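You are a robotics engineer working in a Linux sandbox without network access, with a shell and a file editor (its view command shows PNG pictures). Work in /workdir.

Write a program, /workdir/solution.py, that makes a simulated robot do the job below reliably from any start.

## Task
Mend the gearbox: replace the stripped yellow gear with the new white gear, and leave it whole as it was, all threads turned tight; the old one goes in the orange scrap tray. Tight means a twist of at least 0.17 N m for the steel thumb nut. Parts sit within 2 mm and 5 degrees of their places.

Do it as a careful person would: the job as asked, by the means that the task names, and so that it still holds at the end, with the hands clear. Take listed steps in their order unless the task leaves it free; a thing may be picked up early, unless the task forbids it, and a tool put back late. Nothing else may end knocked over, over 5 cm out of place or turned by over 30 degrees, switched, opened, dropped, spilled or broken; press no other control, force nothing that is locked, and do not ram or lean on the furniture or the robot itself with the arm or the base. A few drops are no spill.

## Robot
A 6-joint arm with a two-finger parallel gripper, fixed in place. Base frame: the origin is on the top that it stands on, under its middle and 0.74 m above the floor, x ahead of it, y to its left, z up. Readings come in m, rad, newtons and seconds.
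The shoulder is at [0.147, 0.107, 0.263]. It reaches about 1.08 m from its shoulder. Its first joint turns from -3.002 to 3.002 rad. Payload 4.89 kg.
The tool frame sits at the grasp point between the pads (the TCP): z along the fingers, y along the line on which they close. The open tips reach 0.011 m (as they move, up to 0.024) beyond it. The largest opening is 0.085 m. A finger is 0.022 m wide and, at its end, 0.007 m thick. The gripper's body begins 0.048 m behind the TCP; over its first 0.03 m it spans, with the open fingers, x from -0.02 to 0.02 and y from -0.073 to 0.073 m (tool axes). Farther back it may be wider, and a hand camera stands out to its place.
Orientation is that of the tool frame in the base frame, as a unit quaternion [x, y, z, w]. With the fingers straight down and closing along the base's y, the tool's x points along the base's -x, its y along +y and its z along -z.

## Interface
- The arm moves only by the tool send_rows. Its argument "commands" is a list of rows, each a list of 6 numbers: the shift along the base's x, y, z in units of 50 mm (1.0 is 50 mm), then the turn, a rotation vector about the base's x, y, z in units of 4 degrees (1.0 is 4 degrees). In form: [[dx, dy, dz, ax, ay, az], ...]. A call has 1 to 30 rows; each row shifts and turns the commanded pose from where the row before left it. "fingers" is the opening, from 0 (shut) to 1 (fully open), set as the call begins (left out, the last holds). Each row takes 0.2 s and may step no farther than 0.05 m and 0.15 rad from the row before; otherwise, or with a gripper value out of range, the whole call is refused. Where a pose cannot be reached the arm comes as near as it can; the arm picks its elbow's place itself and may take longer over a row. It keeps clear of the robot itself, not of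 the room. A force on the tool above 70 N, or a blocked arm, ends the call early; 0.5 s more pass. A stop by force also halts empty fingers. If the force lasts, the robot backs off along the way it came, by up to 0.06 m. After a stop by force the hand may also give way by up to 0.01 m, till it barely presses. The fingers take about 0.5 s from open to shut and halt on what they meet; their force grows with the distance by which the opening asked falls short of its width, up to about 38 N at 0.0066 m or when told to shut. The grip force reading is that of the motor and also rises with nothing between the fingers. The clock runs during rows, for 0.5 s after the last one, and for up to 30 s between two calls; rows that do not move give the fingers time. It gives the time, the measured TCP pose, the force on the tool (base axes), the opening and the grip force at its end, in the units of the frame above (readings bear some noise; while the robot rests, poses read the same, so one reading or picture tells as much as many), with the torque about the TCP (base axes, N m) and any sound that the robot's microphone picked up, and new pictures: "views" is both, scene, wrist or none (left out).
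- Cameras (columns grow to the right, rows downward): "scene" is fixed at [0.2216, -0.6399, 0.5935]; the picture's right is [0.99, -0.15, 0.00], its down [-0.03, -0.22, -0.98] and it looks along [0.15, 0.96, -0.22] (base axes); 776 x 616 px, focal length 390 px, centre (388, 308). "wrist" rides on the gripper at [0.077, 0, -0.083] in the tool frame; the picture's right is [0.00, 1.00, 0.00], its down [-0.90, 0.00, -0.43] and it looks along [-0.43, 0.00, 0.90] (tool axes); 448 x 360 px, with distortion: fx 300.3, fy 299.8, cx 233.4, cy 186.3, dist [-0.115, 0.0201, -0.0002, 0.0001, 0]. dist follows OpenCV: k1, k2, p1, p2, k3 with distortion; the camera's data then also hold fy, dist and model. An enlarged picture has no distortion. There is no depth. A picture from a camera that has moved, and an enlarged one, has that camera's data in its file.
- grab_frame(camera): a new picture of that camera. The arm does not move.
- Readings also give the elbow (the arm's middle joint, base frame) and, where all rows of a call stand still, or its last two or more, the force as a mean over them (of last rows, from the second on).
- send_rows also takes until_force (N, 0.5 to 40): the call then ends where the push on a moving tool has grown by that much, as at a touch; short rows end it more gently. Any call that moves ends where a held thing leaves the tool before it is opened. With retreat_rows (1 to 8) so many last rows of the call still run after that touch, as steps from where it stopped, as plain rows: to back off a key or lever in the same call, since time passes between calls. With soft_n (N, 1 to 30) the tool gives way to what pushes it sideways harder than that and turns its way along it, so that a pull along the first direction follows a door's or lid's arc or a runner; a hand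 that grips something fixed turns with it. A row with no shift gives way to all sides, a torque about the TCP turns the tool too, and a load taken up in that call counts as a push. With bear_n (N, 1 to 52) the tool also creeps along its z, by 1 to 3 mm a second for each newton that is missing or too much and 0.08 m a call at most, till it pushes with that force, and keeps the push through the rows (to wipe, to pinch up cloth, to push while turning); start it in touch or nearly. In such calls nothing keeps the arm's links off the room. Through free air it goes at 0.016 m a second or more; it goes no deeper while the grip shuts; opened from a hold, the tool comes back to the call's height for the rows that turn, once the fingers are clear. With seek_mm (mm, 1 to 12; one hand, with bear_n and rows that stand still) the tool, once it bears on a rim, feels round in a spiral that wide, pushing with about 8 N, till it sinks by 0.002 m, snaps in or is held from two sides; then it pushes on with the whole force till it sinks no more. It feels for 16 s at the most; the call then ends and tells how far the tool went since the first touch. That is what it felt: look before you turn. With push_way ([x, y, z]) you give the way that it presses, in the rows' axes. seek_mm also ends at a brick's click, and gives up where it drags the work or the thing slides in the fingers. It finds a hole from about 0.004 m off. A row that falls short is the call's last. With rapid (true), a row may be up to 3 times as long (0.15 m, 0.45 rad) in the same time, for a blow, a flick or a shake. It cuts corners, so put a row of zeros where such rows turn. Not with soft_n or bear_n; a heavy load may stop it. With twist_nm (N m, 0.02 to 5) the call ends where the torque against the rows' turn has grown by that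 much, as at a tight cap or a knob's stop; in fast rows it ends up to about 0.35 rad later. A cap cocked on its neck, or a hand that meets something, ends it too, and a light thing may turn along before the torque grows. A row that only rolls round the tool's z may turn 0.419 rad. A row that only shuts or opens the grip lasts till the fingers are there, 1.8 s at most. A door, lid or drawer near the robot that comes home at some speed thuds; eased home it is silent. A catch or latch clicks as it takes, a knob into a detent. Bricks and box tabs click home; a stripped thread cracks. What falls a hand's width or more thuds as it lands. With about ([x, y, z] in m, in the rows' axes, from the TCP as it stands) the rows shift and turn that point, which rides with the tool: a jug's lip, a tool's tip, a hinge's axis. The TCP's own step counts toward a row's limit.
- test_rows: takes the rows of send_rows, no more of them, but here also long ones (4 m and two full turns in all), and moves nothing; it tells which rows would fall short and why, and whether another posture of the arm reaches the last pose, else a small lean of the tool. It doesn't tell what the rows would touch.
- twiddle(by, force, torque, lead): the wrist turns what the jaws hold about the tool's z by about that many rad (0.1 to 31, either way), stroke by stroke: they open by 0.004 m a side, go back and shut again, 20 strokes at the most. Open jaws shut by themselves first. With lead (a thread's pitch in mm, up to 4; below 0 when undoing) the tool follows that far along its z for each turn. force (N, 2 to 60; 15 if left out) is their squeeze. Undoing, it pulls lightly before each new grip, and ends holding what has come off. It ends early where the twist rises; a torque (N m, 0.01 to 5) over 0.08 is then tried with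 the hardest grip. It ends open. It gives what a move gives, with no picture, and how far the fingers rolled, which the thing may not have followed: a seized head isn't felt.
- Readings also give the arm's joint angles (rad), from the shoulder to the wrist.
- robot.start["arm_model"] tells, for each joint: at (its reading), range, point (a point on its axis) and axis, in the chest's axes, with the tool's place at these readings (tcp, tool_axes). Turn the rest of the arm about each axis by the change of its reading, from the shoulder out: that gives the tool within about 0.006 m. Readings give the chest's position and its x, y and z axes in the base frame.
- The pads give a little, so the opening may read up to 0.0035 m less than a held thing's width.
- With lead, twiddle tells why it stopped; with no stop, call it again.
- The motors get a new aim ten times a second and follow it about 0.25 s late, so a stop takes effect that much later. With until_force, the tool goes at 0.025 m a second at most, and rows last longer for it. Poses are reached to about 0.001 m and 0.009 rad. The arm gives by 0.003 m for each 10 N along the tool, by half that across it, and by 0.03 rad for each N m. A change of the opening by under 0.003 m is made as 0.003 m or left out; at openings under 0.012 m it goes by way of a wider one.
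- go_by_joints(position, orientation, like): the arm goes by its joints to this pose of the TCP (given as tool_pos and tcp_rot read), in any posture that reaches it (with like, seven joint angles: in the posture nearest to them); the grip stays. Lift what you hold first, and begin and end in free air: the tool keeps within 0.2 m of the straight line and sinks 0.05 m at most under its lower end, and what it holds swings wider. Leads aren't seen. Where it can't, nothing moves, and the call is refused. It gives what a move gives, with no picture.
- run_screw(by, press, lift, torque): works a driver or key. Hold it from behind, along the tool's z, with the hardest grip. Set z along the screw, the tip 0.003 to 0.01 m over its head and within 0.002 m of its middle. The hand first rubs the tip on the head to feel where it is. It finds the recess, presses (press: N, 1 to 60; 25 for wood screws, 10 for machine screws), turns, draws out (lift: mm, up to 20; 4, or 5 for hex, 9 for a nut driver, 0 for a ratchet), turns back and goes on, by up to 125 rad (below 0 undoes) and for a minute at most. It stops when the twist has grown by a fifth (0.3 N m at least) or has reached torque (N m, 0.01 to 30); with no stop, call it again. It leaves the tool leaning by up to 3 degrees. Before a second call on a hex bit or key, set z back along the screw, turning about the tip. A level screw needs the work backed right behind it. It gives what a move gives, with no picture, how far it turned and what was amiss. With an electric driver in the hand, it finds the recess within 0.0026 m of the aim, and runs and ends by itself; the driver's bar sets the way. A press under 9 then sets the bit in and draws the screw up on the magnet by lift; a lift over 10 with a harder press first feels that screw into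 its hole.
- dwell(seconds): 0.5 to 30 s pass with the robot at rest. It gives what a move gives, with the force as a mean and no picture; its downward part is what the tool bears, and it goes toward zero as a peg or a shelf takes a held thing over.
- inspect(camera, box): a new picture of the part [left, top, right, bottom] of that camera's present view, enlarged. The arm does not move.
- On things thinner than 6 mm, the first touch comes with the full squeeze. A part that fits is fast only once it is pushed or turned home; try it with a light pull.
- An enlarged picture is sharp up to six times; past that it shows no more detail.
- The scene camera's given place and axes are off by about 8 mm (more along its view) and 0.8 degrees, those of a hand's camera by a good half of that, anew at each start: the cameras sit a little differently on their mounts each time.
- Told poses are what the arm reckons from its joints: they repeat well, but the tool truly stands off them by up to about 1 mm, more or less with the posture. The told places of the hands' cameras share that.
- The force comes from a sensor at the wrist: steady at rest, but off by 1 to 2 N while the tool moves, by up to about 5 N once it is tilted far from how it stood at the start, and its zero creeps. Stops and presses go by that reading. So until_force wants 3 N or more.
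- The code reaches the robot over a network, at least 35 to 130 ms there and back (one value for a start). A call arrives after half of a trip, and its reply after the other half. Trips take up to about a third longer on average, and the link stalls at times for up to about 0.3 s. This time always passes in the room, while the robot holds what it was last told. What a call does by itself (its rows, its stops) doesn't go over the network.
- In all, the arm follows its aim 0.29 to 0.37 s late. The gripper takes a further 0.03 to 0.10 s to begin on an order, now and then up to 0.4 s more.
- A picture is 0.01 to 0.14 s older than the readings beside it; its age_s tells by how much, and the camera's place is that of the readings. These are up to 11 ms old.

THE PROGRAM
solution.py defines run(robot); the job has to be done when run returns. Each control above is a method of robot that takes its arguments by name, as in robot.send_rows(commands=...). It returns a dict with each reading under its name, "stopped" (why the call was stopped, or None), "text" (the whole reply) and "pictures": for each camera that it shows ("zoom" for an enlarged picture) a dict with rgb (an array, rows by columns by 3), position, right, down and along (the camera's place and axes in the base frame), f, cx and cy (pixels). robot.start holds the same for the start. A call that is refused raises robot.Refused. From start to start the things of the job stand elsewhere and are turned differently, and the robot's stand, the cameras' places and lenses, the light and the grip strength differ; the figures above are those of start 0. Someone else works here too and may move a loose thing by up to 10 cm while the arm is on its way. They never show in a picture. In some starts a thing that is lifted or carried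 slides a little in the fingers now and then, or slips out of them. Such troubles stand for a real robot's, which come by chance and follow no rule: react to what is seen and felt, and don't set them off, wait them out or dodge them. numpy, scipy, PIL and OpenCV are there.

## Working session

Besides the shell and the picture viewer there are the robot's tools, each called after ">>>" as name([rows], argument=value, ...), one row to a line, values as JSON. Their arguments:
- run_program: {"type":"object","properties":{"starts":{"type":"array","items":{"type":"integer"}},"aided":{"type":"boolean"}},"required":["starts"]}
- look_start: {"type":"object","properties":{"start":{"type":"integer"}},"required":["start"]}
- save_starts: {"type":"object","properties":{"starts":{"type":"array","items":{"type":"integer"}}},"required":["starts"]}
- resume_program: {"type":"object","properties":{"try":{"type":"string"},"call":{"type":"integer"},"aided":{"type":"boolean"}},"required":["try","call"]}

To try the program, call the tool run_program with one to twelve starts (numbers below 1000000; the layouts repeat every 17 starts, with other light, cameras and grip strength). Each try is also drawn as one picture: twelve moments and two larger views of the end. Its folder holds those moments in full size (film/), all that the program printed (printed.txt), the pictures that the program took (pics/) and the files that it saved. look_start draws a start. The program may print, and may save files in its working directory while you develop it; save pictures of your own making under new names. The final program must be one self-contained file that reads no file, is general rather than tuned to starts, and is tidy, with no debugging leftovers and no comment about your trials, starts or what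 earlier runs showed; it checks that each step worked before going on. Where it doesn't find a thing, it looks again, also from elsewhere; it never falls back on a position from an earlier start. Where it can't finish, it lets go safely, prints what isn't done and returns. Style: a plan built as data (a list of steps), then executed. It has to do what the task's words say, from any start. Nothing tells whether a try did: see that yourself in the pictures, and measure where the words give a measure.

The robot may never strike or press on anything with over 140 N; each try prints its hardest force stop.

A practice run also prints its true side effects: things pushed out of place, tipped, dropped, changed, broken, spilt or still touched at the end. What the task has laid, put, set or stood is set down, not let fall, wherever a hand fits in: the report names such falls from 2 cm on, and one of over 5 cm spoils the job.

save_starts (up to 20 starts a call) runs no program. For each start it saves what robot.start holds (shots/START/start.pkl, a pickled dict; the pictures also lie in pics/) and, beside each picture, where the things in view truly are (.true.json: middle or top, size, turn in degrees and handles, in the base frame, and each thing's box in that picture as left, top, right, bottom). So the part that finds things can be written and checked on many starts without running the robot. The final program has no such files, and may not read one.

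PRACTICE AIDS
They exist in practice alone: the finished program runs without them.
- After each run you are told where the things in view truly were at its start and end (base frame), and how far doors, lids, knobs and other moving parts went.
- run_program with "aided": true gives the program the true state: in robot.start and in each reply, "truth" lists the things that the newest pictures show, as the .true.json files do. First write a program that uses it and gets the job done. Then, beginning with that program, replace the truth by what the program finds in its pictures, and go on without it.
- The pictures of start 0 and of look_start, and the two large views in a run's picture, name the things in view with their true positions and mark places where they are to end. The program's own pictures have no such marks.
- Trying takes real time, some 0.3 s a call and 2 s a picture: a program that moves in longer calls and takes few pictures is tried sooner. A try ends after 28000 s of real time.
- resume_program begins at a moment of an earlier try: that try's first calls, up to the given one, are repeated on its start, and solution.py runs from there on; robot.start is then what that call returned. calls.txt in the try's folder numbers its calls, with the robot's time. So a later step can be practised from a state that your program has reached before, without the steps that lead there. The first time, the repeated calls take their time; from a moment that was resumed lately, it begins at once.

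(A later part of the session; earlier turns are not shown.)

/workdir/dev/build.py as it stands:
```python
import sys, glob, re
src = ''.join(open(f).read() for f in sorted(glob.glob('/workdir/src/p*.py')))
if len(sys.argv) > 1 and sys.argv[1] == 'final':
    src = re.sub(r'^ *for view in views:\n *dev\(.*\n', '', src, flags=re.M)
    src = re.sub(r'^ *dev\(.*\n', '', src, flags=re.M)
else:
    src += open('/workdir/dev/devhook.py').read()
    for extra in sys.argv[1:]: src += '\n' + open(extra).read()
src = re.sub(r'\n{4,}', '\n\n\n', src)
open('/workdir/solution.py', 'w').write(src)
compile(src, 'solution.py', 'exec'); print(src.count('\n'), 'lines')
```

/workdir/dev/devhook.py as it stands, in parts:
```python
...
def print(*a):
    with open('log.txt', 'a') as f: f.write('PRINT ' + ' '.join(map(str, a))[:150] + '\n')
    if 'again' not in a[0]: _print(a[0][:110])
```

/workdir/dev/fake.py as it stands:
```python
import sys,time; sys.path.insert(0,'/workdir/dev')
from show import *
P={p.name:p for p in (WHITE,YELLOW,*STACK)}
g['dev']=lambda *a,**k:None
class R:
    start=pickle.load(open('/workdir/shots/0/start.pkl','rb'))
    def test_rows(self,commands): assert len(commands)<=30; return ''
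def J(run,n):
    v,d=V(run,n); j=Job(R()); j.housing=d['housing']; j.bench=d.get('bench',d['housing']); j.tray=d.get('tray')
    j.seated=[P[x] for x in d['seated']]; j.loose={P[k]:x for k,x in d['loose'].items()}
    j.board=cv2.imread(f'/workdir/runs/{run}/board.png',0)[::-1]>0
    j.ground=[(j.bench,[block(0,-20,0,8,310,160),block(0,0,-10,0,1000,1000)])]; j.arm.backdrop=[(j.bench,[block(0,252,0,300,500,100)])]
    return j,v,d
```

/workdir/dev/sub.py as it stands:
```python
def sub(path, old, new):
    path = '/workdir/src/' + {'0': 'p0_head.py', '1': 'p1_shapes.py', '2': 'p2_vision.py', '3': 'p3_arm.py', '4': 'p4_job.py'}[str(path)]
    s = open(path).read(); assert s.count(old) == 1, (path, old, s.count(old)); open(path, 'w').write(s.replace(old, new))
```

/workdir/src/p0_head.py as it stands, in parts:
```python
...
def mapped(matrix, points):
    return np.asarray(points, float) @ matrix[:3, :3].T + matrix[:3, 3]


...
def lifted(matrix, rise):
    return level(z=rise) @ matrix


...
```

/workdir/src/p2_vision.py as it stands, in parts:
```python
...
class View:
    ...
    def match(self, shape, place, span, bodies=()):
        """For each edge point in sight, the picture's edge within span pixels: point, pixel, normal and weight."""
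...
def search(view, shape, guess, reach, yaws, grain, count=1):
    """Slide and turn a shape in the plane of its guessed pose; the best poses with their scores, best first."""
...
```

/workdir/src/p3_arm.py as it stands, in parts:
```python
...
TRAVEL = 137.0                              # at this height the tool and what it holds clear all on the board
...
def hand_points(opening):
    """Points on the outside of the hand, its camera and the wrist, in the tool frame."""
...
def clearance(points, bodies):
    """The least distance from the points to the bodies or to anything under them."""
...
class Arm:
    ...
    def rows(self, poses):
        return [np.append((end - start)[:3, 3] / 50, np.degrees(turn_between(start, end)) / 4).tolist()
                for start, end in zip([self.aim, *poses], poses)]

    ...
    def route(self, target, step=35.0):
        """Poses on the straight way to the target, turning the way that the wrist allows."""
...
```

```bash
cd /workdir && PYTHONPATH=dev python - <<'E'
from sub import sub
sub(3, '''    def reaches(self, target):
        above = lifted(target, max(0.0, TRAVEL - target[2, 3]))
        return 'would fall short' not in self.robot.test_rows(commands=self.rows(self.route(above)[::4] + [above, target]))
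''', '''    def safe(self, poses):
        """Whether the hand keeps off the backdrop on its way through the poses."""
        gaps = [clearance(mapped(each, hand_points(self.opening)), self.backdrop) for each in [self.aim, *poses]]
        return min(gaps) >= min(gaps[0], 0) - 1

    def reaches(self, target):
        above = lifted(target, max(0.0, TRAVEL - target[2, 3]))
        poses = self.route(above)[::4] + [above, target]
        return self.safe(poses) and 'would fall short' not in self.robot.test_rows(commands=self.rows(poses))
''')
sub(3, '''        poses, hand = self.route(target, step), hand_points(self.opening)
        gaps = [clearance(mapped(each, hand), self.backdrop) for each in [self.aim, *poses]]
        if min(gaps) < min(gaps[0], 0) - 1:
''', '''        poses = self.route(target, step)
        if not self.safe(poses):
''')
E
python dev/build.py dev/x_drops.py; python /tmp/f.py | tail -3
```

```text
1519 lines
blue cover tilt 0 | lean 0 depth 2 off 0 open 44 room 8.0 world lean 0 yaw 0 | left 0 landing z 24.9 [545.28   5.86] 0.7s 0.0s
black gear tilt 0 | lean -12 depth 0 off 0 open 59 room 2.1 world lean 12 yaw 76 | left 0 landing z 24.6 [694.94  37.51] 1.9s 0.2s
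0.2605579001984752 8.899113178253174
```

>>> run_program(starts=[130,131,132,133,134,135,136,137,138,139,140,146], aided=true)

```text
start 130: the program ran to its end; ended at 1929 s after 932 calls; force stops 0; side effects: none; picture: runs/019_start130/film.png
truly, at the start (base frame, m): new white gear middle [0.778, 0.126, 0.017], turned -113.0 degrees; black gear middle [0.564, 0.095, 0.059], turned 0.0 degrees; aluminium gear middle [0.534, 0.095, 0.068], turned 0.0 degrees; steel output gear middle [0.564, 0.095, 0.082], turned 0.0 degrees; blue gear cover middle [0.545, 0.095, 0.082], turned 0.0 degrees; red output disc middle [0.564, 0.095, 0.092], turned 0.0 degrees; steel thumb nut middle [0.485, 0.095, 0.093], turned 0.0 degrees; steel thumb nut middle [0.605, 0.095, 0.093], turned 0.0 degrees; stripped yellow gear middle [0.534, 0.095, 0.05], turned 0.0 degrees; gear scrap top [0.305, 0.165, 0.012], turned 0.0 degrees; gearbox housing middle [0.545, 0.095, 0.053], turned 0.0 degrees; green work board middle [0.545, 0.075, 0.009], turned 0.0 degrees; orange scrap tray middle [0.305, 0.165, 0.021], turned 0.0 degrees; gearbox leaflet middle [0.52, 0.375, 0.133], turned 6.0 degrees
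truly, at the end (base frame, m): new white gear middle [0.745, -0.035, 0.017], turned 136.0 degrees; black gear middle [0.685, 0.035, 0.017], turned -1.0 degrees; aluminium gear middle [0.404, 0.106, 0.017], turned 0.0 degrees; steel output gear middle [0.705, 0.145, 0.022], turned 0.0 degrees; blue gear cover middle [0.544, 0.005, 0.012], turned 0.0 degrees; red output disc middle [0.664, -0.045, 0.013], turned 0.0 degrees; steel thumb nut middle [0.365, 0.036, 0.015], turned 143.0 degrees; steel thumb nut middle [0.745, 0.055, 0.015], turned 19.0 degrees; stripped yellow gear middle [0.425, -0.004, 0.017], turned 88.0 degrees; gear scrap top [0.305, 0.165, 0.012], turned 0.0 degrees; gearbox housing middle [0.544, 0.096, 0.053], turned 0.0 degrees; green work board middle [0.545, 0.075, 0.009], turned 0.0 degrees
red:ok sec:ok fir:ok blu:ok ste:ok alu:ok bla:ok yel:ok whi:ok

start 131: the program ran to its end; ended at 1944 s after 993 calls; force stops 0; side effects: gear worn was dropped, not set down; picture: runs/019_start131/film.png
truly, at the start (base frame, m): new white gear middle [0.796, 0.06, 0.017], turned -25.0 degrees; black gear middle [0.564, 0.095, 0.059], turned 0.0 degrees; aluminium gear middle [0.534, 0.095, 0.068], turned 0.0 degrees; steel output gear middle [0.564, 0.095, 0.082], turned 0.0 degrees; blue gear cover middle [0.545, 0.095, 0.082], turned 0.0 degrees; red output disc middle [0.564, 0.095, 0.092], turned 0.0 degrees; steel thumb nut middle [0.485, 0.095, 0.093], turned 0.0 degrees; steel thumb nut middle [0.605, 0.095, 0.093], turned 0.0 degrees; stripped yellow gear middle [0.534, 0.095, 0.05], turned 0.0 degrees; gear scrap top [0.305, 0.165, 0.012], turned 0.0 degrees; gearbox housing middle [0.545, 0.095, 0.053],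 turned 0.0 degrees; green work board middle [0.545, 0.075, 0.009], turned 0.0 degrees; orange scrap tray middle [0.305, 0.165, 0.021], turned 0.0 degrees
truly, at the end (base frame, m): new white gear middle [0.755, -0.006, 0.017], turned 79.0 degrees; black gear middle [0.686, 0.034, 0.017], turned -79.0 degrees; aluminium gear middle [0.405, 0.105, 0.017], turned 0.0 degrees; steel output gear middle [0.426, -0.006, 0.022], turned -153.0 degrees; blue gear cover middle [0.544, -0.007, 0.012], turned -1.0 degrees; red output disc middle [0.664, -0.046, 0.013], turned 0.0 degrees; steel thumb nut middle [0.365, 0.034, 0.015], turned 19.0 degrees; steel thumb nut middle [0.736, 0.143, 0.015], turned 137.0 degrees; stripped yellow gear middle [0.553, 0.038, 0.019], turned 32.0 degrees; gear scrap top [0.305, 0.165, 0.012], turned 0.0 degrees; gearbox housing middle [0.544, 0.094, 0.053], turned 0.0 degrees; green work board middle [0.545, 0.075, 0.009], turned 0.0 degrees
red:ok sec:ok fir:ok blu:ok ste:ok alu:ok bla:ok yel:FAIL whi:ok

start 132: the program ran to its end; ended at 2006 s after 1446 calls; force stops 0; side effects: none; picture: runs/019_start132/film.png
truly, at the start (base frame, m): new white gear middle [0.799, 0.123, 0.017], turned -9.0 degrees; black gear middle [0.564, 0.095, 0.059], turned 0.0 degrees; aluminium gear middle [0.534, 0.095, 0.068], turned 0.0 degrees; steel output gear middle [0.564, 0.095, 0.082], turned 0.0 degrees; blue gear cover middle [0.545, 0.095, 0.082], turned 0.0 degrees; red output disc middle [0.564, 0.095, 0.092], turned 0.0 degrees; steel thumb nut middle [0.485, 0.095, 0.093], turned 0.0 degrees; steel thumb nut middle [0.605, 0.095, 0.093], turned 0.0 degrees; stripped yellow gear middle [0.534, 0.095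, 0.05], turned 0.0 degrees; gear scrap top [0.305, 0.165, 0.012], turned 0.0 degrees; gearbox housing middle [0.545, 0.095, 0.053], turned 0.0 degrees; green work board middle [0.545, 0.075, 0.009], turned 0.0 degrees; orange scrap tray middle [0.305, 0.165, 0.021], turned 0.0 degrees
truly, at the end (base frame, m): new white gear middle [0.756, 0.056, 0.017], turned -8.0 degrees; black gear middle [0.686, 0.045, 0.017], turned -3.0 degrees; aluminium gear middle [0.421, 0.153, 0.017], turned 119.0 degrees; steel output gear middle [0.426, -0.006, 0.022], turned -89.0 degrees; blue gear cover middle [0.545, -0.006, 0.012], turned 0.0 degrees; red output disc middle [0.666, -0.046, 0.013], turned -19.0 degrees; steel thumb nut middle [0.365, 0.033, 0.015], turned 29.0 degrees; steel thumb nut middle [0.736, 0.135, 0.015], turned 176.0 degrees; stripped yellow gear middle [0.537, 0.052, 0.026], turned -8.0 degrees; gear scrap top [0.305, 0.165, 0.012], turned 0.0 degrees; gearbox housing middle [0.544, 0.095, 0.053], turned 0.0 degrees; green work board middle [0.545, 0.075, 0.009], turned 0.0 degrees; gearbox leaflet middle [0.543, 0.37, 0.133], turned 2.0 degrees; folded teal t-shirt middle [0.987, 0.315, 0.031], turned 1.0 degrees; folded teal t-shirt middle [0.983, 0.318, 0.01], turned -1.0 degrees
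red:ok sec:ok fir:ok blu:ok ste:ok alu:FAIL bla:ok yel:FAIL whi:ok

start 133: the program ran to its end; ended at 3094 s after 1665 calls; force stops 0; side effects: none; picture: runs/019_start133/film.png
truly, at the start (base frame, m): new white gear middle [0.791, 0.112, 0.017], turned 73.0 degrees; black gear middle [0.564, 0.095, 0.059], turned 0.0 degrees; aluminium gear middle [0.534, 0.095, 0.068], turned 0.0 degrees; steel output gear middle [0.564, 0.095, 0.082], turned 0.0 degrees; blue gear cover middle [0.545, 0.095, 0.082], turned 0.0 degrees; red output disc middle [0.564, 0.095, 0.092], turned 0.0 degrees; steel thumb nut middle [0.485, 0.095, 0.093], turned 0.0 degrees; steel thumb nut middle [0.605, 0.095, 0.093], turned 0.0 degrees; stripped yellow gear middle [0.534, 0.095, 0.05], turned 0.0 degrees; gear scrap top [0.305, 0.165, 0.012], turned 0.0 degrees; gearbox leaflet middle [0.531, 0.403, 0.133], turned -7.0 degrees; orange scrap tray middle [0.305, 0.165, 0.021], turned 0.0 degrees; gearbox housing middle [0.545, 0.095, 0.053], turned 0.0 degrees; green work board middle [0.545, 0.075, 0.009], turned 0.0 degrees; teal t-shirt middle [0.071, 0.305, 0.039], its own corners (two of the hem, then the upper outer ends) [[0.152, 0.3, 0.006], [0.076, 0.282, 0.005], [0.055, 0.403, 0.005], [0.132, 0.232, 0.007]], the middle of its top edge [-0.021, 0.358, 0.006], 17% lying open; white basket middle [0.08, 0.315, 0.04], turned 90.0 degrees
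truly, at the end (base frame, m): new white gear middle [0.791, 0.112, 0.017], turned 73.0 degrees; black gear middle [0.632, 0.075, 0.039], turned -16.0 degrees; aluminium gear middle [0.484, 0.147, 0.017], turned 59.0 degrees; steel output gear middle [0.705, 0.144, 0.022], turned 154.0 degrees; blue gear cover middle [0.546, -0.003, 0.012], turned -3.0 degrees; red output disc middle [0.666, -0.046, 0.013], turned -29.0 degrees; steel thumb nut middle [0.505, 0.041, 0.02], turned 22.0 degrees; steel thumb nut middle [0.367, 0.034, 0.015], turned 100.0 degrees; stripped yellow gear middle [0.426, -0.006, 0.017], turned 72.0 degrees; gear scrap top [0.305, 0.165, 0.012], turned 0.0 degrees; gearbox housing middle [0.544, 0.095, 0.053], turned 0.0 degrees; green work board middle [0.545, 0.075, 0.009], turned 0.0 degrees; orange scrap tray middle [0.305, 0.165, 0.021], turned 0.0 degrees
red:ok sec:FAIL fir:ok blu:ok ste:ok alu:FAIL bla:FAIL yel:ok

start 134: the program ran to its end; ended at 2200 s after 1303 calls; force stops 1, the hardest at 80 N; side effects: none; picture: runs/019_start134/film.png
truly, at the start (base frame, m): new white gear middle [0.687, 0.042, 0.017], turned 51.0 degrees; black gear middle [0.564, 0.095, 0.059], turned 0.0 degrees; aluminium gear middle [0.534, 0.095, 0.068], turned 0.0 degrees; steel output gear middle [0.564, 0.095, 0.082], turned 0.0 degrees; blue gear cover middle [0.545, 0.095, 0.082], turned 0.0 degrees; red output disc middle [0.564, 0.095, 0.092], turned 0.0 degrees; steel thumb nut middle [0.485, 0.095, 0.093], turned 0.0 degrees; steel thumb nut middle [0.605, 0.095, 0.093], turned 0.0 degrees; stripped yellow gear middle [0.534, 0.095, 0.05], turned 0.0 degrees; gear scrap top [0.305, 0.165, 0.012], turned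 0.0 degrees; gearbox housing middle [0.545, 0.095, 0.053], turned 0.0 degrees; green work board middle [0.545, 0.075, 0.009], turned 0.0 degrees; gearbox leaflet middle [0.486, 0.403, 0.133], turned 9.0 degrees; orange scrap tray middle [0.305, 0.165, 0.021], turned 0.0 degrees
truly, at the end (base frame, m): new white gear middle [0.805, 0.036, 0.017], turned 82.0 degrees; black gear middle [0.594, 0.031, 0.021], turned -127.0 degrees; aluminium gear middle [0.426, -0.005, 0.017], turned -1.0 degrees; steel output gear middle [0.665, -0.045, 0.022], turned -45.0 degrees; blue gear cover middle [0.545, -0.005, 0.012], turned -1.0 degrees; red output disc middle [0.717, 0.117, 0.013], turned 11.0 degrees; steel thumb nut middle [0.365, 0.036, 0.015], turned 175.0 degrees; steel thumb nut middle [0.745, 0.026, 0.015], turned 34.0 degrees; stripped yellow gear middle [0.565, -0.006, 0.017], turned 25.0 degrees; gear scrap top [0.305, 0.165, 0.012], turned 0.0 degrees; gearbox housing middle [0.544, 0.095, 0.053], turned 0.0 degrees; green work board middle [0.545, 0.075, 0.009], turned 0.0 degrees; folded teal t-shirt middle [0.987, 0.315, 0.031], turned 1.0 degrees; folded teal t-shirt middle [0.983, 0.318, 0.01], turned -1.0 degrees
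red:FAIL sec:ok fir:ok blu:ok ste:ok alu:ok bla:FAIL yel:FAIL whi:ok

start 135: the program ran to its end; ended at 2862 s after 1174 calls; force stops 0; side effects: gear horn on the floor; gear worn was dropped, not set down; picture: runs/019_start135/film.png
truly, at the start (base frame, m): new white gear middle [0.721, 0.069, 0.017], turned 139.0 degrees; black gear middle [0.564, 0.095, 0.059], turned 0.0 degrees; aluminium gear middle [0.534, 0.095, 0.068], turned 0.0 degrees; steel output gear middle [0.564, 0.095, 0.082], turned 0.0 degrees; blue gear cover middle [0.545, 0.095, 0.082], turned 0.0 degrees; red output disc middle [0.564, 0.095, 0.092], turned 0.0 degrees; steel thumb nut middle [0.485, 0.095, 0.093], turned 0.0 degrees; steel thumb nut middle [0.605, 0.095, 0.093], turned 0.0 degrees; stripped yellow gear middle [0.534, 0.095, 0.05], turned 0.0 degrees; gear scrap top [0.305, 0.165, 0.012], turned 0.0 degrees; gearbox leaflet middle [0.532, 0.392, 0.133], turned 6.0 degrees; gearbox housing middle [0.545, 0.095, 0.053], turned 0.0 degrees; green work board middle [0.545, 0.075, 0.009], turned 0.0 degrees; orange scrap tray middle [0.305, 0.165, 0.021], turned 0.0 degrees
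truly, at the end (base frame, m): new white gear middle [0.663, -0.006, 0.017], turned 144.0 degrees; black gear middle [0.796, 0.014, 0.017], turned -69.0 degrees; aluminium gear middle [0.405, 0.105, 0.017], turned 41.0 degrees; steel output gear middle [0.426, -0.006, 0.022], turned -47.0 degrees; blue gear cover middle [0.546, -0.005, 0.012], turned 0.0 degrees; steel thumb nut middle [0.365, 0.035, 0.015], turned -141.0 degrees; steel thumb nut middle [0.785, 0.095, 0.015], turned 69.0 degrees; stripped yellow gear middle [0.584, 0.019, 0.017], turned -35.0 degrees; gear scrap top [0.305, 0.165, 0.012], turned 0.0 degrees; gearbox housing middle [0.545, 0.097, 0.053], turned 1.0 degrees; green work board middle [0.545, 0.075, 0.009], turned 0.0 degrees; gearbox leaflet middle [0.532, 0.392, 0.133], turned 6.0 degrees
red:FAIL sec:ok fir:ok blu:ok ste:ok alu:ok bla:ok yel:FAIL whi:ok

start 136: the program ran to its end; ended at 3060 s after 1315 calls; force stops 2, the hardest at 80 N; side effects: none; picture: runs/019_start136/film.png
truly, at the start (base frame, m): new white gear middle [0.695, 0.044, 0.017], turned 160.0 degrees; black gear middle [0.564, 0.095, 0.059], turned 0.0 degrees; aluminium gear middle [0.534, 0.095, 0.068], turned 0.0 degrees; steel output gear middle [0.564, 0.095, 0.082], turned 0.0 degrees; blue gear cover middle [0.545, 0.095, 0.082], turned 0.0 degrees; red output disc middle [0.564, 0.095, 0.092], turned 0.0 degrees; steel thumb nut middle [0.485, 0.095, 0.093], turned 0.0 degrees; steel thumb nut middle [0.605, 0.095, 0.093], turned 0.0 degrees; stripped yellow gear middle [0.534, 0.095, 0.05], turned 0.0 degrees; gear scrap top [0.305, 0.165, 0.012], turned 0.0 degrees; gearbox leaflet middle [0.536, 0.359, 0.133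], turned 0.0 degrees; gearbox housing middle [0.545, 0.095, 0.053], turned 0.0 degrees; green work board middle [0.545, 0.075, 0.009], turned 0.0 degrees; orange scrap tray middle [0.305, 0.165, 0.021], turned 0.0 degrees
truly, at the end (base frame, m): new white gear middle [0.695, 0.044, 0.017], turned 160.0 degrees; black gear middle [0.61, 0.018, 0.017], turned -1.0 degrees; aluminium gear middle [0.425, -0.006, 0.017], turned 8.0 degrees; steel output gear middle [0.665, -0.035, 0.022], turned -3.0 degrees; blue gear cover middle [0.545, -0.005, 0.012], turned 0.0 degrees; red output disc middle [0.745, 0.105, 0.013], turned 0.0 degrees; steel thumb nut middle [0.365, 0.035, 0.015], turned 12.0 degrees; steel thumb nut middle [0.755, 0.035, 0.015], turned 87.0 degrees; stripped yellow gear middle [0.533, 0.095, 0.05], turned 0.0 degrees; gear scrap top [0.305, 0.165, 0.012], turned 0.0 degrees; gearbox housing middle [0.544, 0.095, 0.053], turned 0.0 degrees; green work board middle [0.545, 0.075, 0.009], turned 0.0 degrees; gearbox leaflet middle [0.536, 0.359, 0.133], turned 0.0 degrees; orange scrap tray middle [0.305, 0.165, 0.021], turned 0.0 degrees
red:ok sec:ok fir:ok blu:ok ste:ok alu:ok bla:FAIL

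start 137: the program ran to its end; ended at 3646 s after 1516 calls; force stops 1, the hardest at 70 N; side effects: gear horn on the floor; picture: runs/019_start137/film.png
truly, at the start (base frame, m): new white gear middle [0.842, 0.092, 0.017], turned -145.0 degrees; black gear middle [0.564, 0.095, 0.059], turned 0.0 degrees; aluminium gear middle [0.534, 0.095, 0.068], turned 0.0 degrees; steel output gear middle [0.564, 0.095, 0.082], turned 0.0 degrees; blue gear cover middle [0.545, 0.095, 0.082], turned 0.0 degrees; red output disc middle [0.564, 0.095, 0.092], turned 0.0 degrees; steel thumb nut middle [0.485, 0.095, 0.093], turned 0.0 degrees; steel thumb nut middle [0.605, 0.095, 0.093], turned 0.0 degrees; stripped yellow gear middle [0.534, 0.095, 0.05], turned 0.0 degrees; gear scrap top [0.305, 0.165, 0.012], turned 0.0 degrees; gearbox leaflet middle [0.494, 0.389, 0.133], turned -4.0 degrees; orange scrap tray middle [0.305, 0.165, 0.021], turned 0.0 degrees
truly, at the end (base frame, m): new white gear middle [0.842, 0.092, 0.017], turned -145.0 degrees; black gear middle [0.564, 0.096, 0.059], turned 0.0 degrees; aluminium gear middle [0.534, 0.095, 0.068], turned 0.0 degrees; steel output gear middle [0.564, 0.096, 0.081], turned 1.0 degrees; blue gear cover middle [0.545, 0.095, 0.082], turned 0.0 degrees; steel thumb nut middle [0.485, 0.095, 0.093], turned 0.0 degrees; steel thumb nut middle [0.653, 0.114, 0.02], turned 99.0 degrees; stripped yellow gear middle [0.534, 0.095, 0.05], turned 0.0 degrees; gear scrap top [0.305, 0.165, 0.012], turned 0.0 degrees; gearbox housing middle [0.545, 0.095, 0.053], turned 0.0 degrees; gearbox leaflet middle [0.494, 0.389, 0.133], turned -4.0 degrees; green work board middle [0.545, 0.075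, 0.009], turned 0.0 degrees; folded teal t-shirt middle [0.988, 0.315, 0.031], turned 1.0 degrees; folded teal t-shirt middle [0.983, 0.318, 0.01], turned -1.0 degrees; orange scrap tray middle [0.305, 0.165, 0.021], turned 0.0 degrees
red:FAIL sec:FAIL

start 138: the program ran to its end; ended at 2432 s after 1015 calls; force stops 0; side effects: gear worn was dropped, not set down; picture: runs/019_start138/film.png
truly, at the start (base frame, m): new white gear middle [0.695, 0.059, 0.017], turned -111.0 degrees; black gear middle [0.564, 0.095, 0.059], turned 0.0 degrees; aluminium gear middle [0.534, 0.095, 0.068], turned 0.0 degrees; steel output gear middle [0.564, 0.095, 0.082], turned 0.0 degrees; blue gear cover middle [0.545, 0.095, 0.082], turned 0.0 degrees; red output disc middle [0.564, 0.095, 0.092], turned 0.0 degrees; steel thumb nut middle [0.485, 0.095, 0.093], turned 0.0 degrees; steel thumb nut middle [0.605, 0.095, 0.093], turned 0.0 degrees; stripped yellow gear middle [0.534, 0.095, 0.05], turned 0.0 degrees; gear scrap top [0.305, 0.165, 0.012], turned 0.0 degrees; gearbox housing middle [0.545, 0.095, 0.053], turned 0.0 degrees; green work board middle [0.545, 0.075, 0.009], turned 0.0 degrees; orange scrap tray middle [0.305, 0.165, 0.021], turned 0.0 degrees; gearbox leaflet middle [0.446, 0.372, 0.133], turned -3.0 degrees
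truly, at the end (base frame, m): new white gear middle [0.69, 0.072, 0.017], turned -67.0 degrees; black gear middle [0.665, -0.023, 0.02], turned 83.0 degrees; aluminium gear middle [0.405, 0.105, 0.017], turned 19.0 degrees; steel output gear middle [0.425, -0.005, 0.022], turned 1.0 degrees; blue gear cover middle [0.545, -0.005, 0.012], turned 0.0 degrees; red output disc middle [0.755, 0.095, 0.013], turned 1.0 degrees; steel thumb nut middle [0.367, 0.035, 0.015], turned 162.0 degrees; steel thumb nut middle [0.724, -0.016, 0.015], turned 63.0 degrees; stripped yellow gear middle [0.57, 0.04, 0.032], turned -9.0 degrees; gear scrap top [0.305, 0.165, 0.012], turned 0.0 degrees; gearbox housing middle [0.545, 0.095, 0.053], turned 0.0 degrees; green work board middle [0.545, 0.075, 0.009], turned 0.0 degrees; gearbox leaflet middle [0.446, 0.372, 0.133], turned -3.0 degrees; folded teal t-shirt middle [0.987, 0.315, 0.031], turned 1.0 degrees
red:ok sec:ok fir:ok blu:ok ste:ok alu:ok bla:FAIL yel:FAIL whi:FAIL

start 139: the program ran to its end; ended at 1577 s after 825 calls; force stops 0; side effects: none; picture: runs/019_start139/film.png
truly, at the start (base frame, m): new white gear middle [0.84, 0.1, 0.017], turned 24.0 degrees; black gear middle [0.564, 0.095, 0.059], turned 0.0 degrees; aluminium gear middle [0.534, 0.095, 0.068], turned 0.0 degrees; steel output gear middle [0.564, 0.095, 0.082], turned 0.0 degrees; blue gear cover middle [0.545, 0.095, 0.082], turned 0.0 degrees; red output disc middle [0.564, 0.095, 0.092], turned 0.0 degrees; steel thumb nut middle [0.485, 0.095, 0.093], turned 0.0 degrees; steel thumb nut middle [0.605, 0.095, 0.093], turned 0.0 degrees; stripped yellow gear middle [0.534, 0.095, 0.05], turned 0.0 degrees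; gear scrap top [0.305, 0.165, 0.012], turned 0.0 degrees; gearbox leaflet middle [0.509, 0.408, 0.133], turned 3.0 degrees; gearbox housing middle [0.545, 0.095, 0.053], turned 0.0 degrees; orange scrap tray middle [0.305, 0.165, 0.021], turned 0.0 degrees; green work board middle [0.545, 0.075, 0.009], turned 0.0 degrees
truly, at the end (base frame, m): new white gear middle [0.755, 0.064, 0.017], turned 62.0 degrees; black gear middle [0.686, 0.034, 0.017], turned -14.0 degrees; aluminium gear middle [0.405, 0.104, 0.017], turned 2.0 degrees; steel output gear middle [0.425, -0.006, 0.022], turned 79.0 degrees; blue gear cover middle [0.545, -0.006, 0.012], turned 0.0 degrees; red output disc middle [0.665, -0.046, 0.013], turned 5.0 degrees; steel thumb nut middle [0.367, 0.034, 0.015], turned 157.0 degrees; steel thumb nut middle [0.737, 0.135, 0.015], turned -125.0 degrees; stripped yellow gear middle [0.539, 0.049, 0.024], turned -8.0 degrees; gear scrap top [0.305, 0.165, 0.012], turned 0.0 degrees; gearbox housing middle [0.544, 0.095, 0.053], turned 0.0 degrees; green work board middle [0.545, 0.075, 0.009], turned 0.0 degrees; folded teal t-shirt middle [0.988, 0.315, 0.031], turned 1.0 degrees; folded teal t-shirt middle [0.983, 0.318, 0.01], turned -1.0 degrees
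red:ok sec:ok fir:ok blu:ok ste:ok alu:ok bla:ok yel:FAIL whi:ok

start 140: the program ran to its end; ended at 2027 s after 1076 calls; force stops 0; side effects: none; picture: runs/019_start140/film.png
truly, at the start (base frame, m): new white gear middle [0.864, 0.122, 0.015], turned 55.0 degrees; black gear middle [0.564, 0.095, 0.059], turned 0.0 degrees; aluminium gear middle [0.534, 0.095, 0.068], turned 0.0 degrees; steel output gear middle [0.564, 0.095, 0.082], turned 0.0 degrees; blue gear cover middle [0.545, 0.095, 0.082], turned 0.0 degrees; red output disc middle [0.564, 0.095, 0.092], turned 0.0 degrees; steel thumb nut middle [0.485, 0.095, 0.093], turned 0.0 degrees; steel thumb nut middle [0.605, 0.095, 0.093], turned 0.0 degrees; stripped yellow gear middle [0.534, 0.095, 0.05], turned 0.0 degrees; gear scrap top [0.305, 0.165, 0.012], turned 0.0 degrees; gearbox leaflet middle [0.62, 0.347, 0.133], turned 0.0 degrees; orange scrap tray middle [0.305, 0.165, 0.021], turned 0.0 degrees
truly, at the end (base frame, m): new white gear middle [0.795, 0.094, 0.017], turned 43.0 degrees; black gear middle [0.685, 0.035, 0.017], turned 2.0 degrees; aluminium gear middle [0.405, 0.103, 0.017], turned -5.0 degrees; steel output gear middle [0.426, -0.007, 0.022], turned -30.0 degrees; blue gear cover middle [0.546, -0.006, 0.012], turned 0.0 degrees; red output disc middle [0.667, -0.046, 0.013], turned -59.0 degrees; steel thumb nut middle [0.366, 0.033, 0.015], turned 41.0 degrees; steel thumb nut middle [0.734, 0.095, 0.015], turned 79.0 degrees; stripped yellow gear middle [0.756, 0.015, 0.017], turned -39.0 degrees; gear scrap top [0.305, 0.165, 0.012], turned 0.0 degrees; gearbox housing middle [0.544, 0.094, 0.053], turned 0.0 degrees; gearbox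 leaflet middle [0.62, 0.347, 0.133], turned 0.0 degrees; green work board middle [0.545, 0.075, 0.009], turned 0.0 degrees; folded teal t-shirt middle [0.988, 0.315, 0.031], turned 1.0 degrees; folded teal t-shirt middle [0.983, 0.318, 0.01], turned -1.0 degrees
red:ok sec:ok fir:ok blu:ok ste:ok alu:ok bla:ok yel:ok whi:ok

start 146: the program ran to its end; ended at 2530 s after 1309 calls; force stops 0; side effects: gear nut0 on the floor; picture: runs/019_start146/film.png
truly, at the start (base frame, m): new white gear middle [0.082, -0.68, 0.017], turned 102.0 degrees; black gear middle [0.095, -0.514, 0.059], turned -90.0 degrees; aluminium gear middle [0.095, -0.484, 0.068], turned -90.0 degrees; steel output gear middle [0.095, -0.514, 0.082], turned -90.0 degrees; blue gear cover middle [0.095, -0.495, 0.082], turned -90.0 degrees; red output disc middle [0.095, -0.514, 0.092], turned -90.0 degrees; steel thumb nut middle [0.095, -0.435, 0.093], turned -90.0 degrees; steel thumb nut middle [0.095, -0.555, 0.093], turned -90.0 degrees; stripped yellow gear middle [0.095, -0.484, 0.05], turned -90.0 degrees; gear scrap top [0.165, -0.255, 0.012], turned -90.0 degrees
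truly, at the end (base frame, m): new white gear middle [0.042, -0.533, 0.017], turned 116.0 degrees; black gear middle [0.174, -0.539, 0.017], turned 56.0 degrees; aluminium gear middle [-0.043, -0.675, 0.017], turned -82.0 degrees; steel output gear middle [0.016, -0.491, 0.019], turned 177.0 degrees; blue gear cover middle [0.017, -0.635, 0.012], turned -90.0 degrees; red output disc middle [0.01, -0.529, 0.013], turned -100.0 degrees; steel thumb nut middle [0.047, -0.776, 0.015], turned 65.0 degrees; stripped yellow gear middle [0.099, -0.484, 0.05], turned -79.0 degrees; gear scrap top [0.165, -0.255, 0.012], turned -90.0 degrees; gearbox housing middle [0.099, -0.495, 0.053], turned -89.0 degrees; green work board middle [0.075, -0.495, 0.009], turned -90.0 degrees; gearbox leaflet middle [0.366, -0.435, 0.133], turned -85.0 degrees; orange scrap tray middle [0.165, -0.255, 0.021], turned -90.0 degrees
red:FAIL sec:FAIL fir:ok blu:ok ste:FAIL alu:ok bla:FAIL yel:FAIL whi:FAIL
```

```bash
cd /workdir && cat > dev/cases.py <<'E'
import sys,glob,re
pat=sys.argv[1]; only=len(sys.argv)>2 and sys.argv[2]
for f in sorted(glob.glob(f'/workdir/runs/{pat}*/log.txt')):
    for blk in open(f).read().split(' step drop ')[1:]:
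        name=blk.split('\n')[0]; res=re.search(r'RESULT .* (ok|FAIL) (\d+)',blk)
        if only and res and res.group(1)!=only: continue
        ev=[]
        for l in blk.split('\n'):
            if 'INJECT' in l: ev.append('D')
            elif ' study ' in l:
                m=re.search(r'#(\d+) s=(\S+) .* tilt (\S+) guess',l); ev.append('S%s:%s/%d'%(m.group(1),m.group(2)[1:],float(m.group(3))))
            elif ' grip [' in l:
                m=re.search(r'grip \[(.*)\] opening (\d+) room (\S+)',l); h=[float(x) for x in m.group(1).split()]
                ev.append('g(%d,%s)'%(h[1]*57.3,m.group(3)))
            elif 'PRINT' in l:
                for k,w in (('slipped','slip'),('straight first','str'),('no room','DRAG'),('met some','MET'),('missed','MISS'),('does not lie','NOTLIE'),('could not reach','REACH'),('would touch','BACK'),('was stopped','STOP')):
                    if k in l: ev.append(w)
            elif re.match(r'\w*(Error|Stuck|Refused)',l) or 'Stuck:' in l: ev.append(l.split(':',1)[-1][:40])
        t=re.search(r'truth (.*)',blk.split('INJECT')[-1]); 
        tl=[x for x in (t.group(1).split(' | ') if t else []) if {'first':'nut','second':'nut','steel':'steel out','blue':'cover','red':'disc'}.get(name.split()[0],name.split()[0]) in x]
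        tl=[re.sub(r'.*\[(.*)\] \S+ (\d+)',r'\1 t\2',x).replace('0.','').replace(' ','') for x in tl]
        out=[]
        for e in ev[1:]:
            if len(out)>=2 and 0: pass
            out.append(e)
        s=' '.join(out); s=re.sub(r'^D slip ','',s)
        print(f[-11:-8],name[:3],res.group(1) if res else '?',tl[-1:] ,s[:int(sys.argv[3]) if len(sys.argv)>3 else 260])
E
python dev/cases.py 019 FAIL 300
```

```text
131 yel FAIL ['561,047,023t137'] S196:.69/137 g(119,3.6) str  there is no room on the board for the y
132 alu FAIL ['42,155,017t180'] S109:.01/179 g(143,5.4) MET S123:.00/179 g(155,8.0) str  there is no room on the board for the a
132 yel FAIL ['537,052,026t129'] S161:.10/12 S162:.72/129 g(107,1.7) MET S176:.21/174 S177:.69/129 g(143,1.9) str  there is no room on the board for the y
133 sec FAIL ['714,1,015t180'] g(0,8.0) NOTLIE g(0,8.0) NOTLIE g(0,8.0) slip g(0,8.0) NOTLIE g(0,8.0) NOTLIE g(0,8.0) NOTLIE g(0,8.0) NOTLIE g(0,8.0) NOTLIE g(0,8.0) slip  it kept going wrong
133 alu FAIL ['48,149,02t158'] S157:.86/157 g(131,2.8) MET S171:.91/157 g(131,-0.9) DRAG S185:.82/158 g(131,2.8) MET S199:.83/157 g(155,1.7) MET S213:.88/157 g(131,0.1) DRAG S227:.96/157 g(131,3.7) MET S241:.83/157 g(-131,2.4) MET S255:.86/157 g(131,-1.1) DRAG S269:.96/157 g(131,2.9) MET  it kept going wrong
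133 bla FAIL ['632,075,039t57'] S287:.35/131 S288:.43/155 g(119,4.0) MET S302:.56/155 g(119,-0.9) DRAG S316:.57/156 g(119,2.0) MET S330:.54/155 g(119,-2.1) DRAG S344:.52/156 g(131,3.6) MET S358:.43/156 g(131,1.9) MISS S372:.44/156 g(131,1.9) MISS g(0,-0.7) DRAG g(0,0.1) DRAG  it kept going wrong
134 red FAIL ['654,098,025t90'] S25:.72/87 g(84,4.5) str REACH  there is no room on the board for the r
134 bla FAIL ['592,083,058t124'] S155:0.04/165 S156:.71/124 g(96,1.4) str  there is no room on the board for the b
134 yel FAIL ['563,-006,017t180'] S174:.74/179 g(143,8.0) str  there is no room on the board for the y
135 red FAIL ['166,-1.083,-723t90'] S25:.20/79 S26:.37/60 S27:.27/66 S28:.18/29 S29:.12/84 S30:.34/43 S31:.10/11 S32:.81/64 g(-96,-74.6) BACK S46:.60/88 g(0,-inf) BACK S60:.00/68 S61:.45/82 S62:.20/80 S63:.15/39 S64:.13/75 S65:.10/64 S66:.03/52 S67:.00/70 S80:.00/67 S81:.87/84 g(-72,8.0) MISS S95:.97/87 g(-72,2.6) BACK S109:.49/89 S11
135 yel FAIL ['585,019,017t180'] S222:.71/179 g(143,3.0) MET S236:.73/179 g(143,1.5) str  there is no room on the board for the y
136 bla FAIL ['61,018,017t180'] S313:.88/179 g(143,8.0) str  there is no room on the board for the b
137 red FAIL ['621,-823,-723t90'] S28:.45/27 S29:.13/33 S30:.12/49 S31:.14/39 S32:.09/84 S33:.25/14 S34:.44/39 S35:.07/71 S48:.76/89 g(-107,-47.1) BACK S62:.14/68 S63:.18/36 S64:.33/62 S65:.16/39 S66:.14/84 S67:.25/59 S68:.44/39 S69:.42/75 S82:.81/69 g(-96,-32.6) BACK S96:.50/69 S97:.20/35 S98:.25/33 S99:.14/40 S100:.07/84 S101:.35/
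137 sec FAIL ['653,114,02t90'] S237:.53/92 S238:.12/93 S239:.08/135 S240:.92/0 S241:.26/126 S242:.24/175 S243:.35/45 S256:.47/90 S257:.99/90 g(60,2.0) MISS S271:.64/47 g(72,-13.1) STOP S285:.10/138 S286:.64/95 g(84,-31.9) DRAG S300:.81/137 g(0,-inf) BACK S314:.68/136 g(0,-inf) BACK S328:.52/136 S329:.31/145 S330:.82/63 g(36,8.0) 
138 bla FAIL ['664,-023,02t146'] S130:.67/146 g(119,8.0) str  there is no room on the board for the b
138 yel FAIL ['57,04,032t90'] S148:.15/145 S149:.31/89 S150:.48/0 S151:.04/143 S152:.10/115 S153:.01/152 S154:.02/158 S155:.11/174 S168:.17/145 S169:.35/89 S170:.23/137 S171:.47/0 S172:.05/62 S173:.11/4 S174:.00/143 S175:.16/35 S176:.03/178  the yellow gear is not to be seen
138 whi FAIL ['69,072,017t180'] S192:.15/89 S193:.98/179 g(143,8.0) str  there is no room on the board for the w
139 yel FAIL ['539,049,024t135'] S113:.68/134 g(107,3.7) MET S127:.72/134 g(143,1.0) str  there is no room on the board for the y
146 red FAIL ['018,-528,013t180'] g(12,8.0) str  there is no room on the board for the r
146 sec FAIL ['09,-652,02t147'] S36:.20/14 S37:.72/146 g(-119,1.3) str  there is no room on the board for the s
146 ste FAIL ['017,-491,02t130'] S110:0.01/13 S111:.87/129 g(107,8.0) str  there is no room on the board for the s
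146 bla FAIL ['108,-54,058t124'] S166:.04/139 S167:.19/136 S168:.17/84 S169:.55/48 g(36,8.0) str  there is no room on the board for the b
146 yel FAIL []  there is no room on the board for the y
146 whi FAIL ['09,-499,072t91'] slip g(0,8.0) D slip g(0,4.8) MISS S195:.42/176 g(167,-1.3) DRAG S209:.49/3 g(-12,4.8) MISS S225:.42/176 g(167,2.2) MISS S239:.48/3 g(-12,6.4) MISS S255:.41/176 g(167,2.2) MISS S269:.43/3 g(-12,5.8) MISS S285:.39/177 S286:.14/40 S287:.11/137 S288:.17/125 S289:.52/90 g(60,8.0) str  it kept going wron
```

```bash
cd /workdir && python dev/cases.py 019 ok 150 | grep -E "S[0-9]|str|DRAG|MET|MISS" | cut -c1-170; python dev/cases.py 019 ok 150 | wc -l; grep -n -B1 -A4 "test_rows" runs/019_start136/calls.txt | tail -12 | cut -c1-400
```

```text
130 red ok ['564,095,092t0'] S26:.36/31 S27:.21/86 S28:.97/0 g(0,8.0)
130 sec ok ['65,083,016t12'] g(36,8.0) str g(0,8.0)
130 fir ok ['745,055,015t0'] S69:.59/89 g(84,1.6) slip S83:.56/89 g(84,2.1) str g(0,8.0)
130 blu ok ['544,097,082t0'] S103:.34/20 S104:.91/0 g(0,5.8)
130 ste ok ['563,096,082t1'] S123:.45/174 S124:.38/178 S125:.77/0 g(0,8.0)
130 bla ok ['563,096,059t0'] S152:.75/0 g(0,8.0)
130 yel ok ['5,052,033t63'] S171:.68/63 g(-36,2.7) str g(0,8.0)
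130 whi ok ['661,192,017t0'] g(-12,8.0) str slip g(0,8.0)
131 red ok ['564,095,092t0'] S28:.33/46 S29:.37/37 S30:.96/0 g(0,8.0)
131 fir ok ['736,143,015t180'] g(-24,8.0) REACH S102:.98/43 g(24,6.1) str g(0,8.0)
131 ste ok ['64,016,02t130'] S130:.62/130 g(-96,7.2) str g(0,8.0)
131 bla ok ['596,038,017t180'] S161:.69/179 g(143,8.0) str S176:.44/89 g(60,8.0) str g(0,8.0)
131 whi ok ['602,002,025t0'] S213:.93/0 g(0,8.0)
132 fir ok ['736,135,015t180'] S62:.70/89 g(72,8.0) str g(0,8.0)
132 ste ok ['489,04,026t14'] S90:.97/13 g(0,4.6)
132 bla ok ['641,069,031t47'] S141:.71/46 g(-12,8.0) str g(0,8.0)
132 whi ok ['655,108,021t11'] S194:.47/175 g(143,8.0) MISS S208:.21/12 S209:.35/127 S210:.00/11 g(0,5.5)
133 red ok ['589,008,013t0'] g(0,8.0) MISS g(0,8.0)
133 blu ok ['544,095,082t0'] S101:.22/32 S102:.37/86 S103:.91/0 g(0,6.2)
133 ste ok ['601,158,021t139'] S122:.84/138 g(155,7.2) str S137:.50/90 g(84,8.0) str g(0,8.0)
133 yel ok ['464,009,017t180'] S399:.72/179 g(143,8.0) MET S413:.72/179 g(143,3.4) str S428:.77/90 g(84,8.0) str g(0,8.0)
134 sec ok ['661,073,02t90'] S47:.62/90 g(-72,2.7) str g(0,8.0)
134 fir ok ['745,026,015t0'] g(0,8.0) MISS g(0,8.0)
134 blu ok ['544,095,082t0'] g(0,-10.2) STOP S89:.43/62 S90:.30/65 S91:.13/69 S92:.10/76 S93:.42/68 S94:.37/37 S95:.50/19 S96:.93/0 g(0,6.2)
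134 ste ok ['616,-003,03t0'] S115:.80/0 g(0,8.0)
134 alu ok ['533,095,068t0'] S134:0.01/3 S135:.83/0 S136:.98/0 g(0,8.0)
134 whi ok ['524,026,022t12'] S191:.98/12 g(0,5.5) MET g(-24,1.9) MET g(24,1.8) str g(0,8.0)
135 blu ok ['55,026,012t180'] g(0,1.5) MET g(0,1.6) MET g(0,1.1) MET g(0,2.3) str g(0,8.0)
135 bla ok ['586,021,022t15'] S203:.62/15 g(0,4.7)
136 red ok ['564,095,092t0'] S25:.32/40 S26:.39/19 S27:.96/0 g(0,8.0)
136 sec ok ['605,094,099t0'] S49:.08/21 S50:.87/0 g(0,inf)
136 fir ok ['755,035,015t0'] S75:.76/90 g(60,2.4) REACH S89:.75/89 g(60,4.9) REACH S103:.73/89 g(60,3.4) REACH S117:.77/89 g(60,6.4) REACH S131:.73/89 g(60,4.9) REACH S14
136 blu ok ['544,095,082t0'] g(0,-8.6) STOP S198:.49/65 S199:.49/66 S200:.39/39 S201:.17/67 S202:.32/63 S203:.60/5 g(0,-7.7) STOP S219:.30/63 S220:.44/61 S221:.28/63 S222
136 ste ok ['563,094,082t0'] S244:.03/49 S245:.55/179 g(143,2.7) MISS S259:.71/177 g(143,2.2) MISS S273:.52/4 S274:.75/0 g(0,8.0)
136 alu ok ['533,095,068t0'] S293:.20/2 S294:.92/0 g(0,8.0)
138 red ok ['608,095,104t0'] S25:.07/50 S26:.04/28 S27:.16/90 S28:.32/69 S29:.13/41 S30:.97/0 g(0,8.0)
138 sec ok ['638,065,022t0'] S52:.94/0 g(0,3.7)
138 blu ok ['545,095,082t0'] S82:.48/36 S83:.89/0 g(0,5.7)
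138 ste ok ['564,095,082t0'] S102:.71/1 S103:.71/0 g(0,8.0)
139 ste ok ['555,04,031t41'] S66:.96/41 g(-12,6.0) str g(0,8.0)
139 bla ok ['56,-004,025t0'] S94:.80/0 g(0,8.0)
139 whi ok ['537,092,089t36'] S144:.35/134 S145:.37/134 S146:.97/35 g(0,8.0)
140 fir ok ['734,095,015t0'] S59:.75/90 g(60,1.1) str g(0,8.0)
140 ste ok ['565,023,02t130'] S87:.39/139 S88:.59/179 g(155,3.2) MISS S102:.27/136 S103:.43/5 S104:.53/127 g(96,8.0) MISS S118:.57/130 g(96,2.0) str g(0,8.0)
140 bla ok ['563,095,059t0'] S146:.74/0 g(0,8.0)
140 yel ok ['526,-006,025t0'] S165:.75/0 g(0,8.0)
140 whi ok ['647,088,022t14'] MISS S180:.95/0 g(0,8.0) D slip S196:.93/14 g(0,5.6)
146 fir ok ['091,-651,02t151'] S58:.23/54 S59:.74/151 g(-119,1.0) MISS g(0,8.0)
146 blu ok ['022,-508,02t173'] g(0,6.7) MET S89:.99/6 g(0,2.6) str g(0,8.0)
146 alu ok ['099,-484,068t0'] S129:.04/169 S130:.22/140 S131:.86/169 g(143,-1.1) DRAG S145:.21/143 S146:.20/144 S147:.98/0 g(0,8.0)
74
1302:1302 3036.6 s test_rows
1303:1303 3036.7 s test_rows
1304:1304 3036.8 s test_rows
1305:1305 3036.9 s test_rows
1306:1306 3037.0 s test_rows
1307:1307 3037.1 s test_rows
1308:1308 3037.2 s test_rows
1309:1309 3037.3 s test_rows
1310-1310 3044.2 s send_rows
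1311-1311 3050.8 s send_rows
1312-1312 3053.1 s send_rows
1313-1313 3054.8 s send_rows
```

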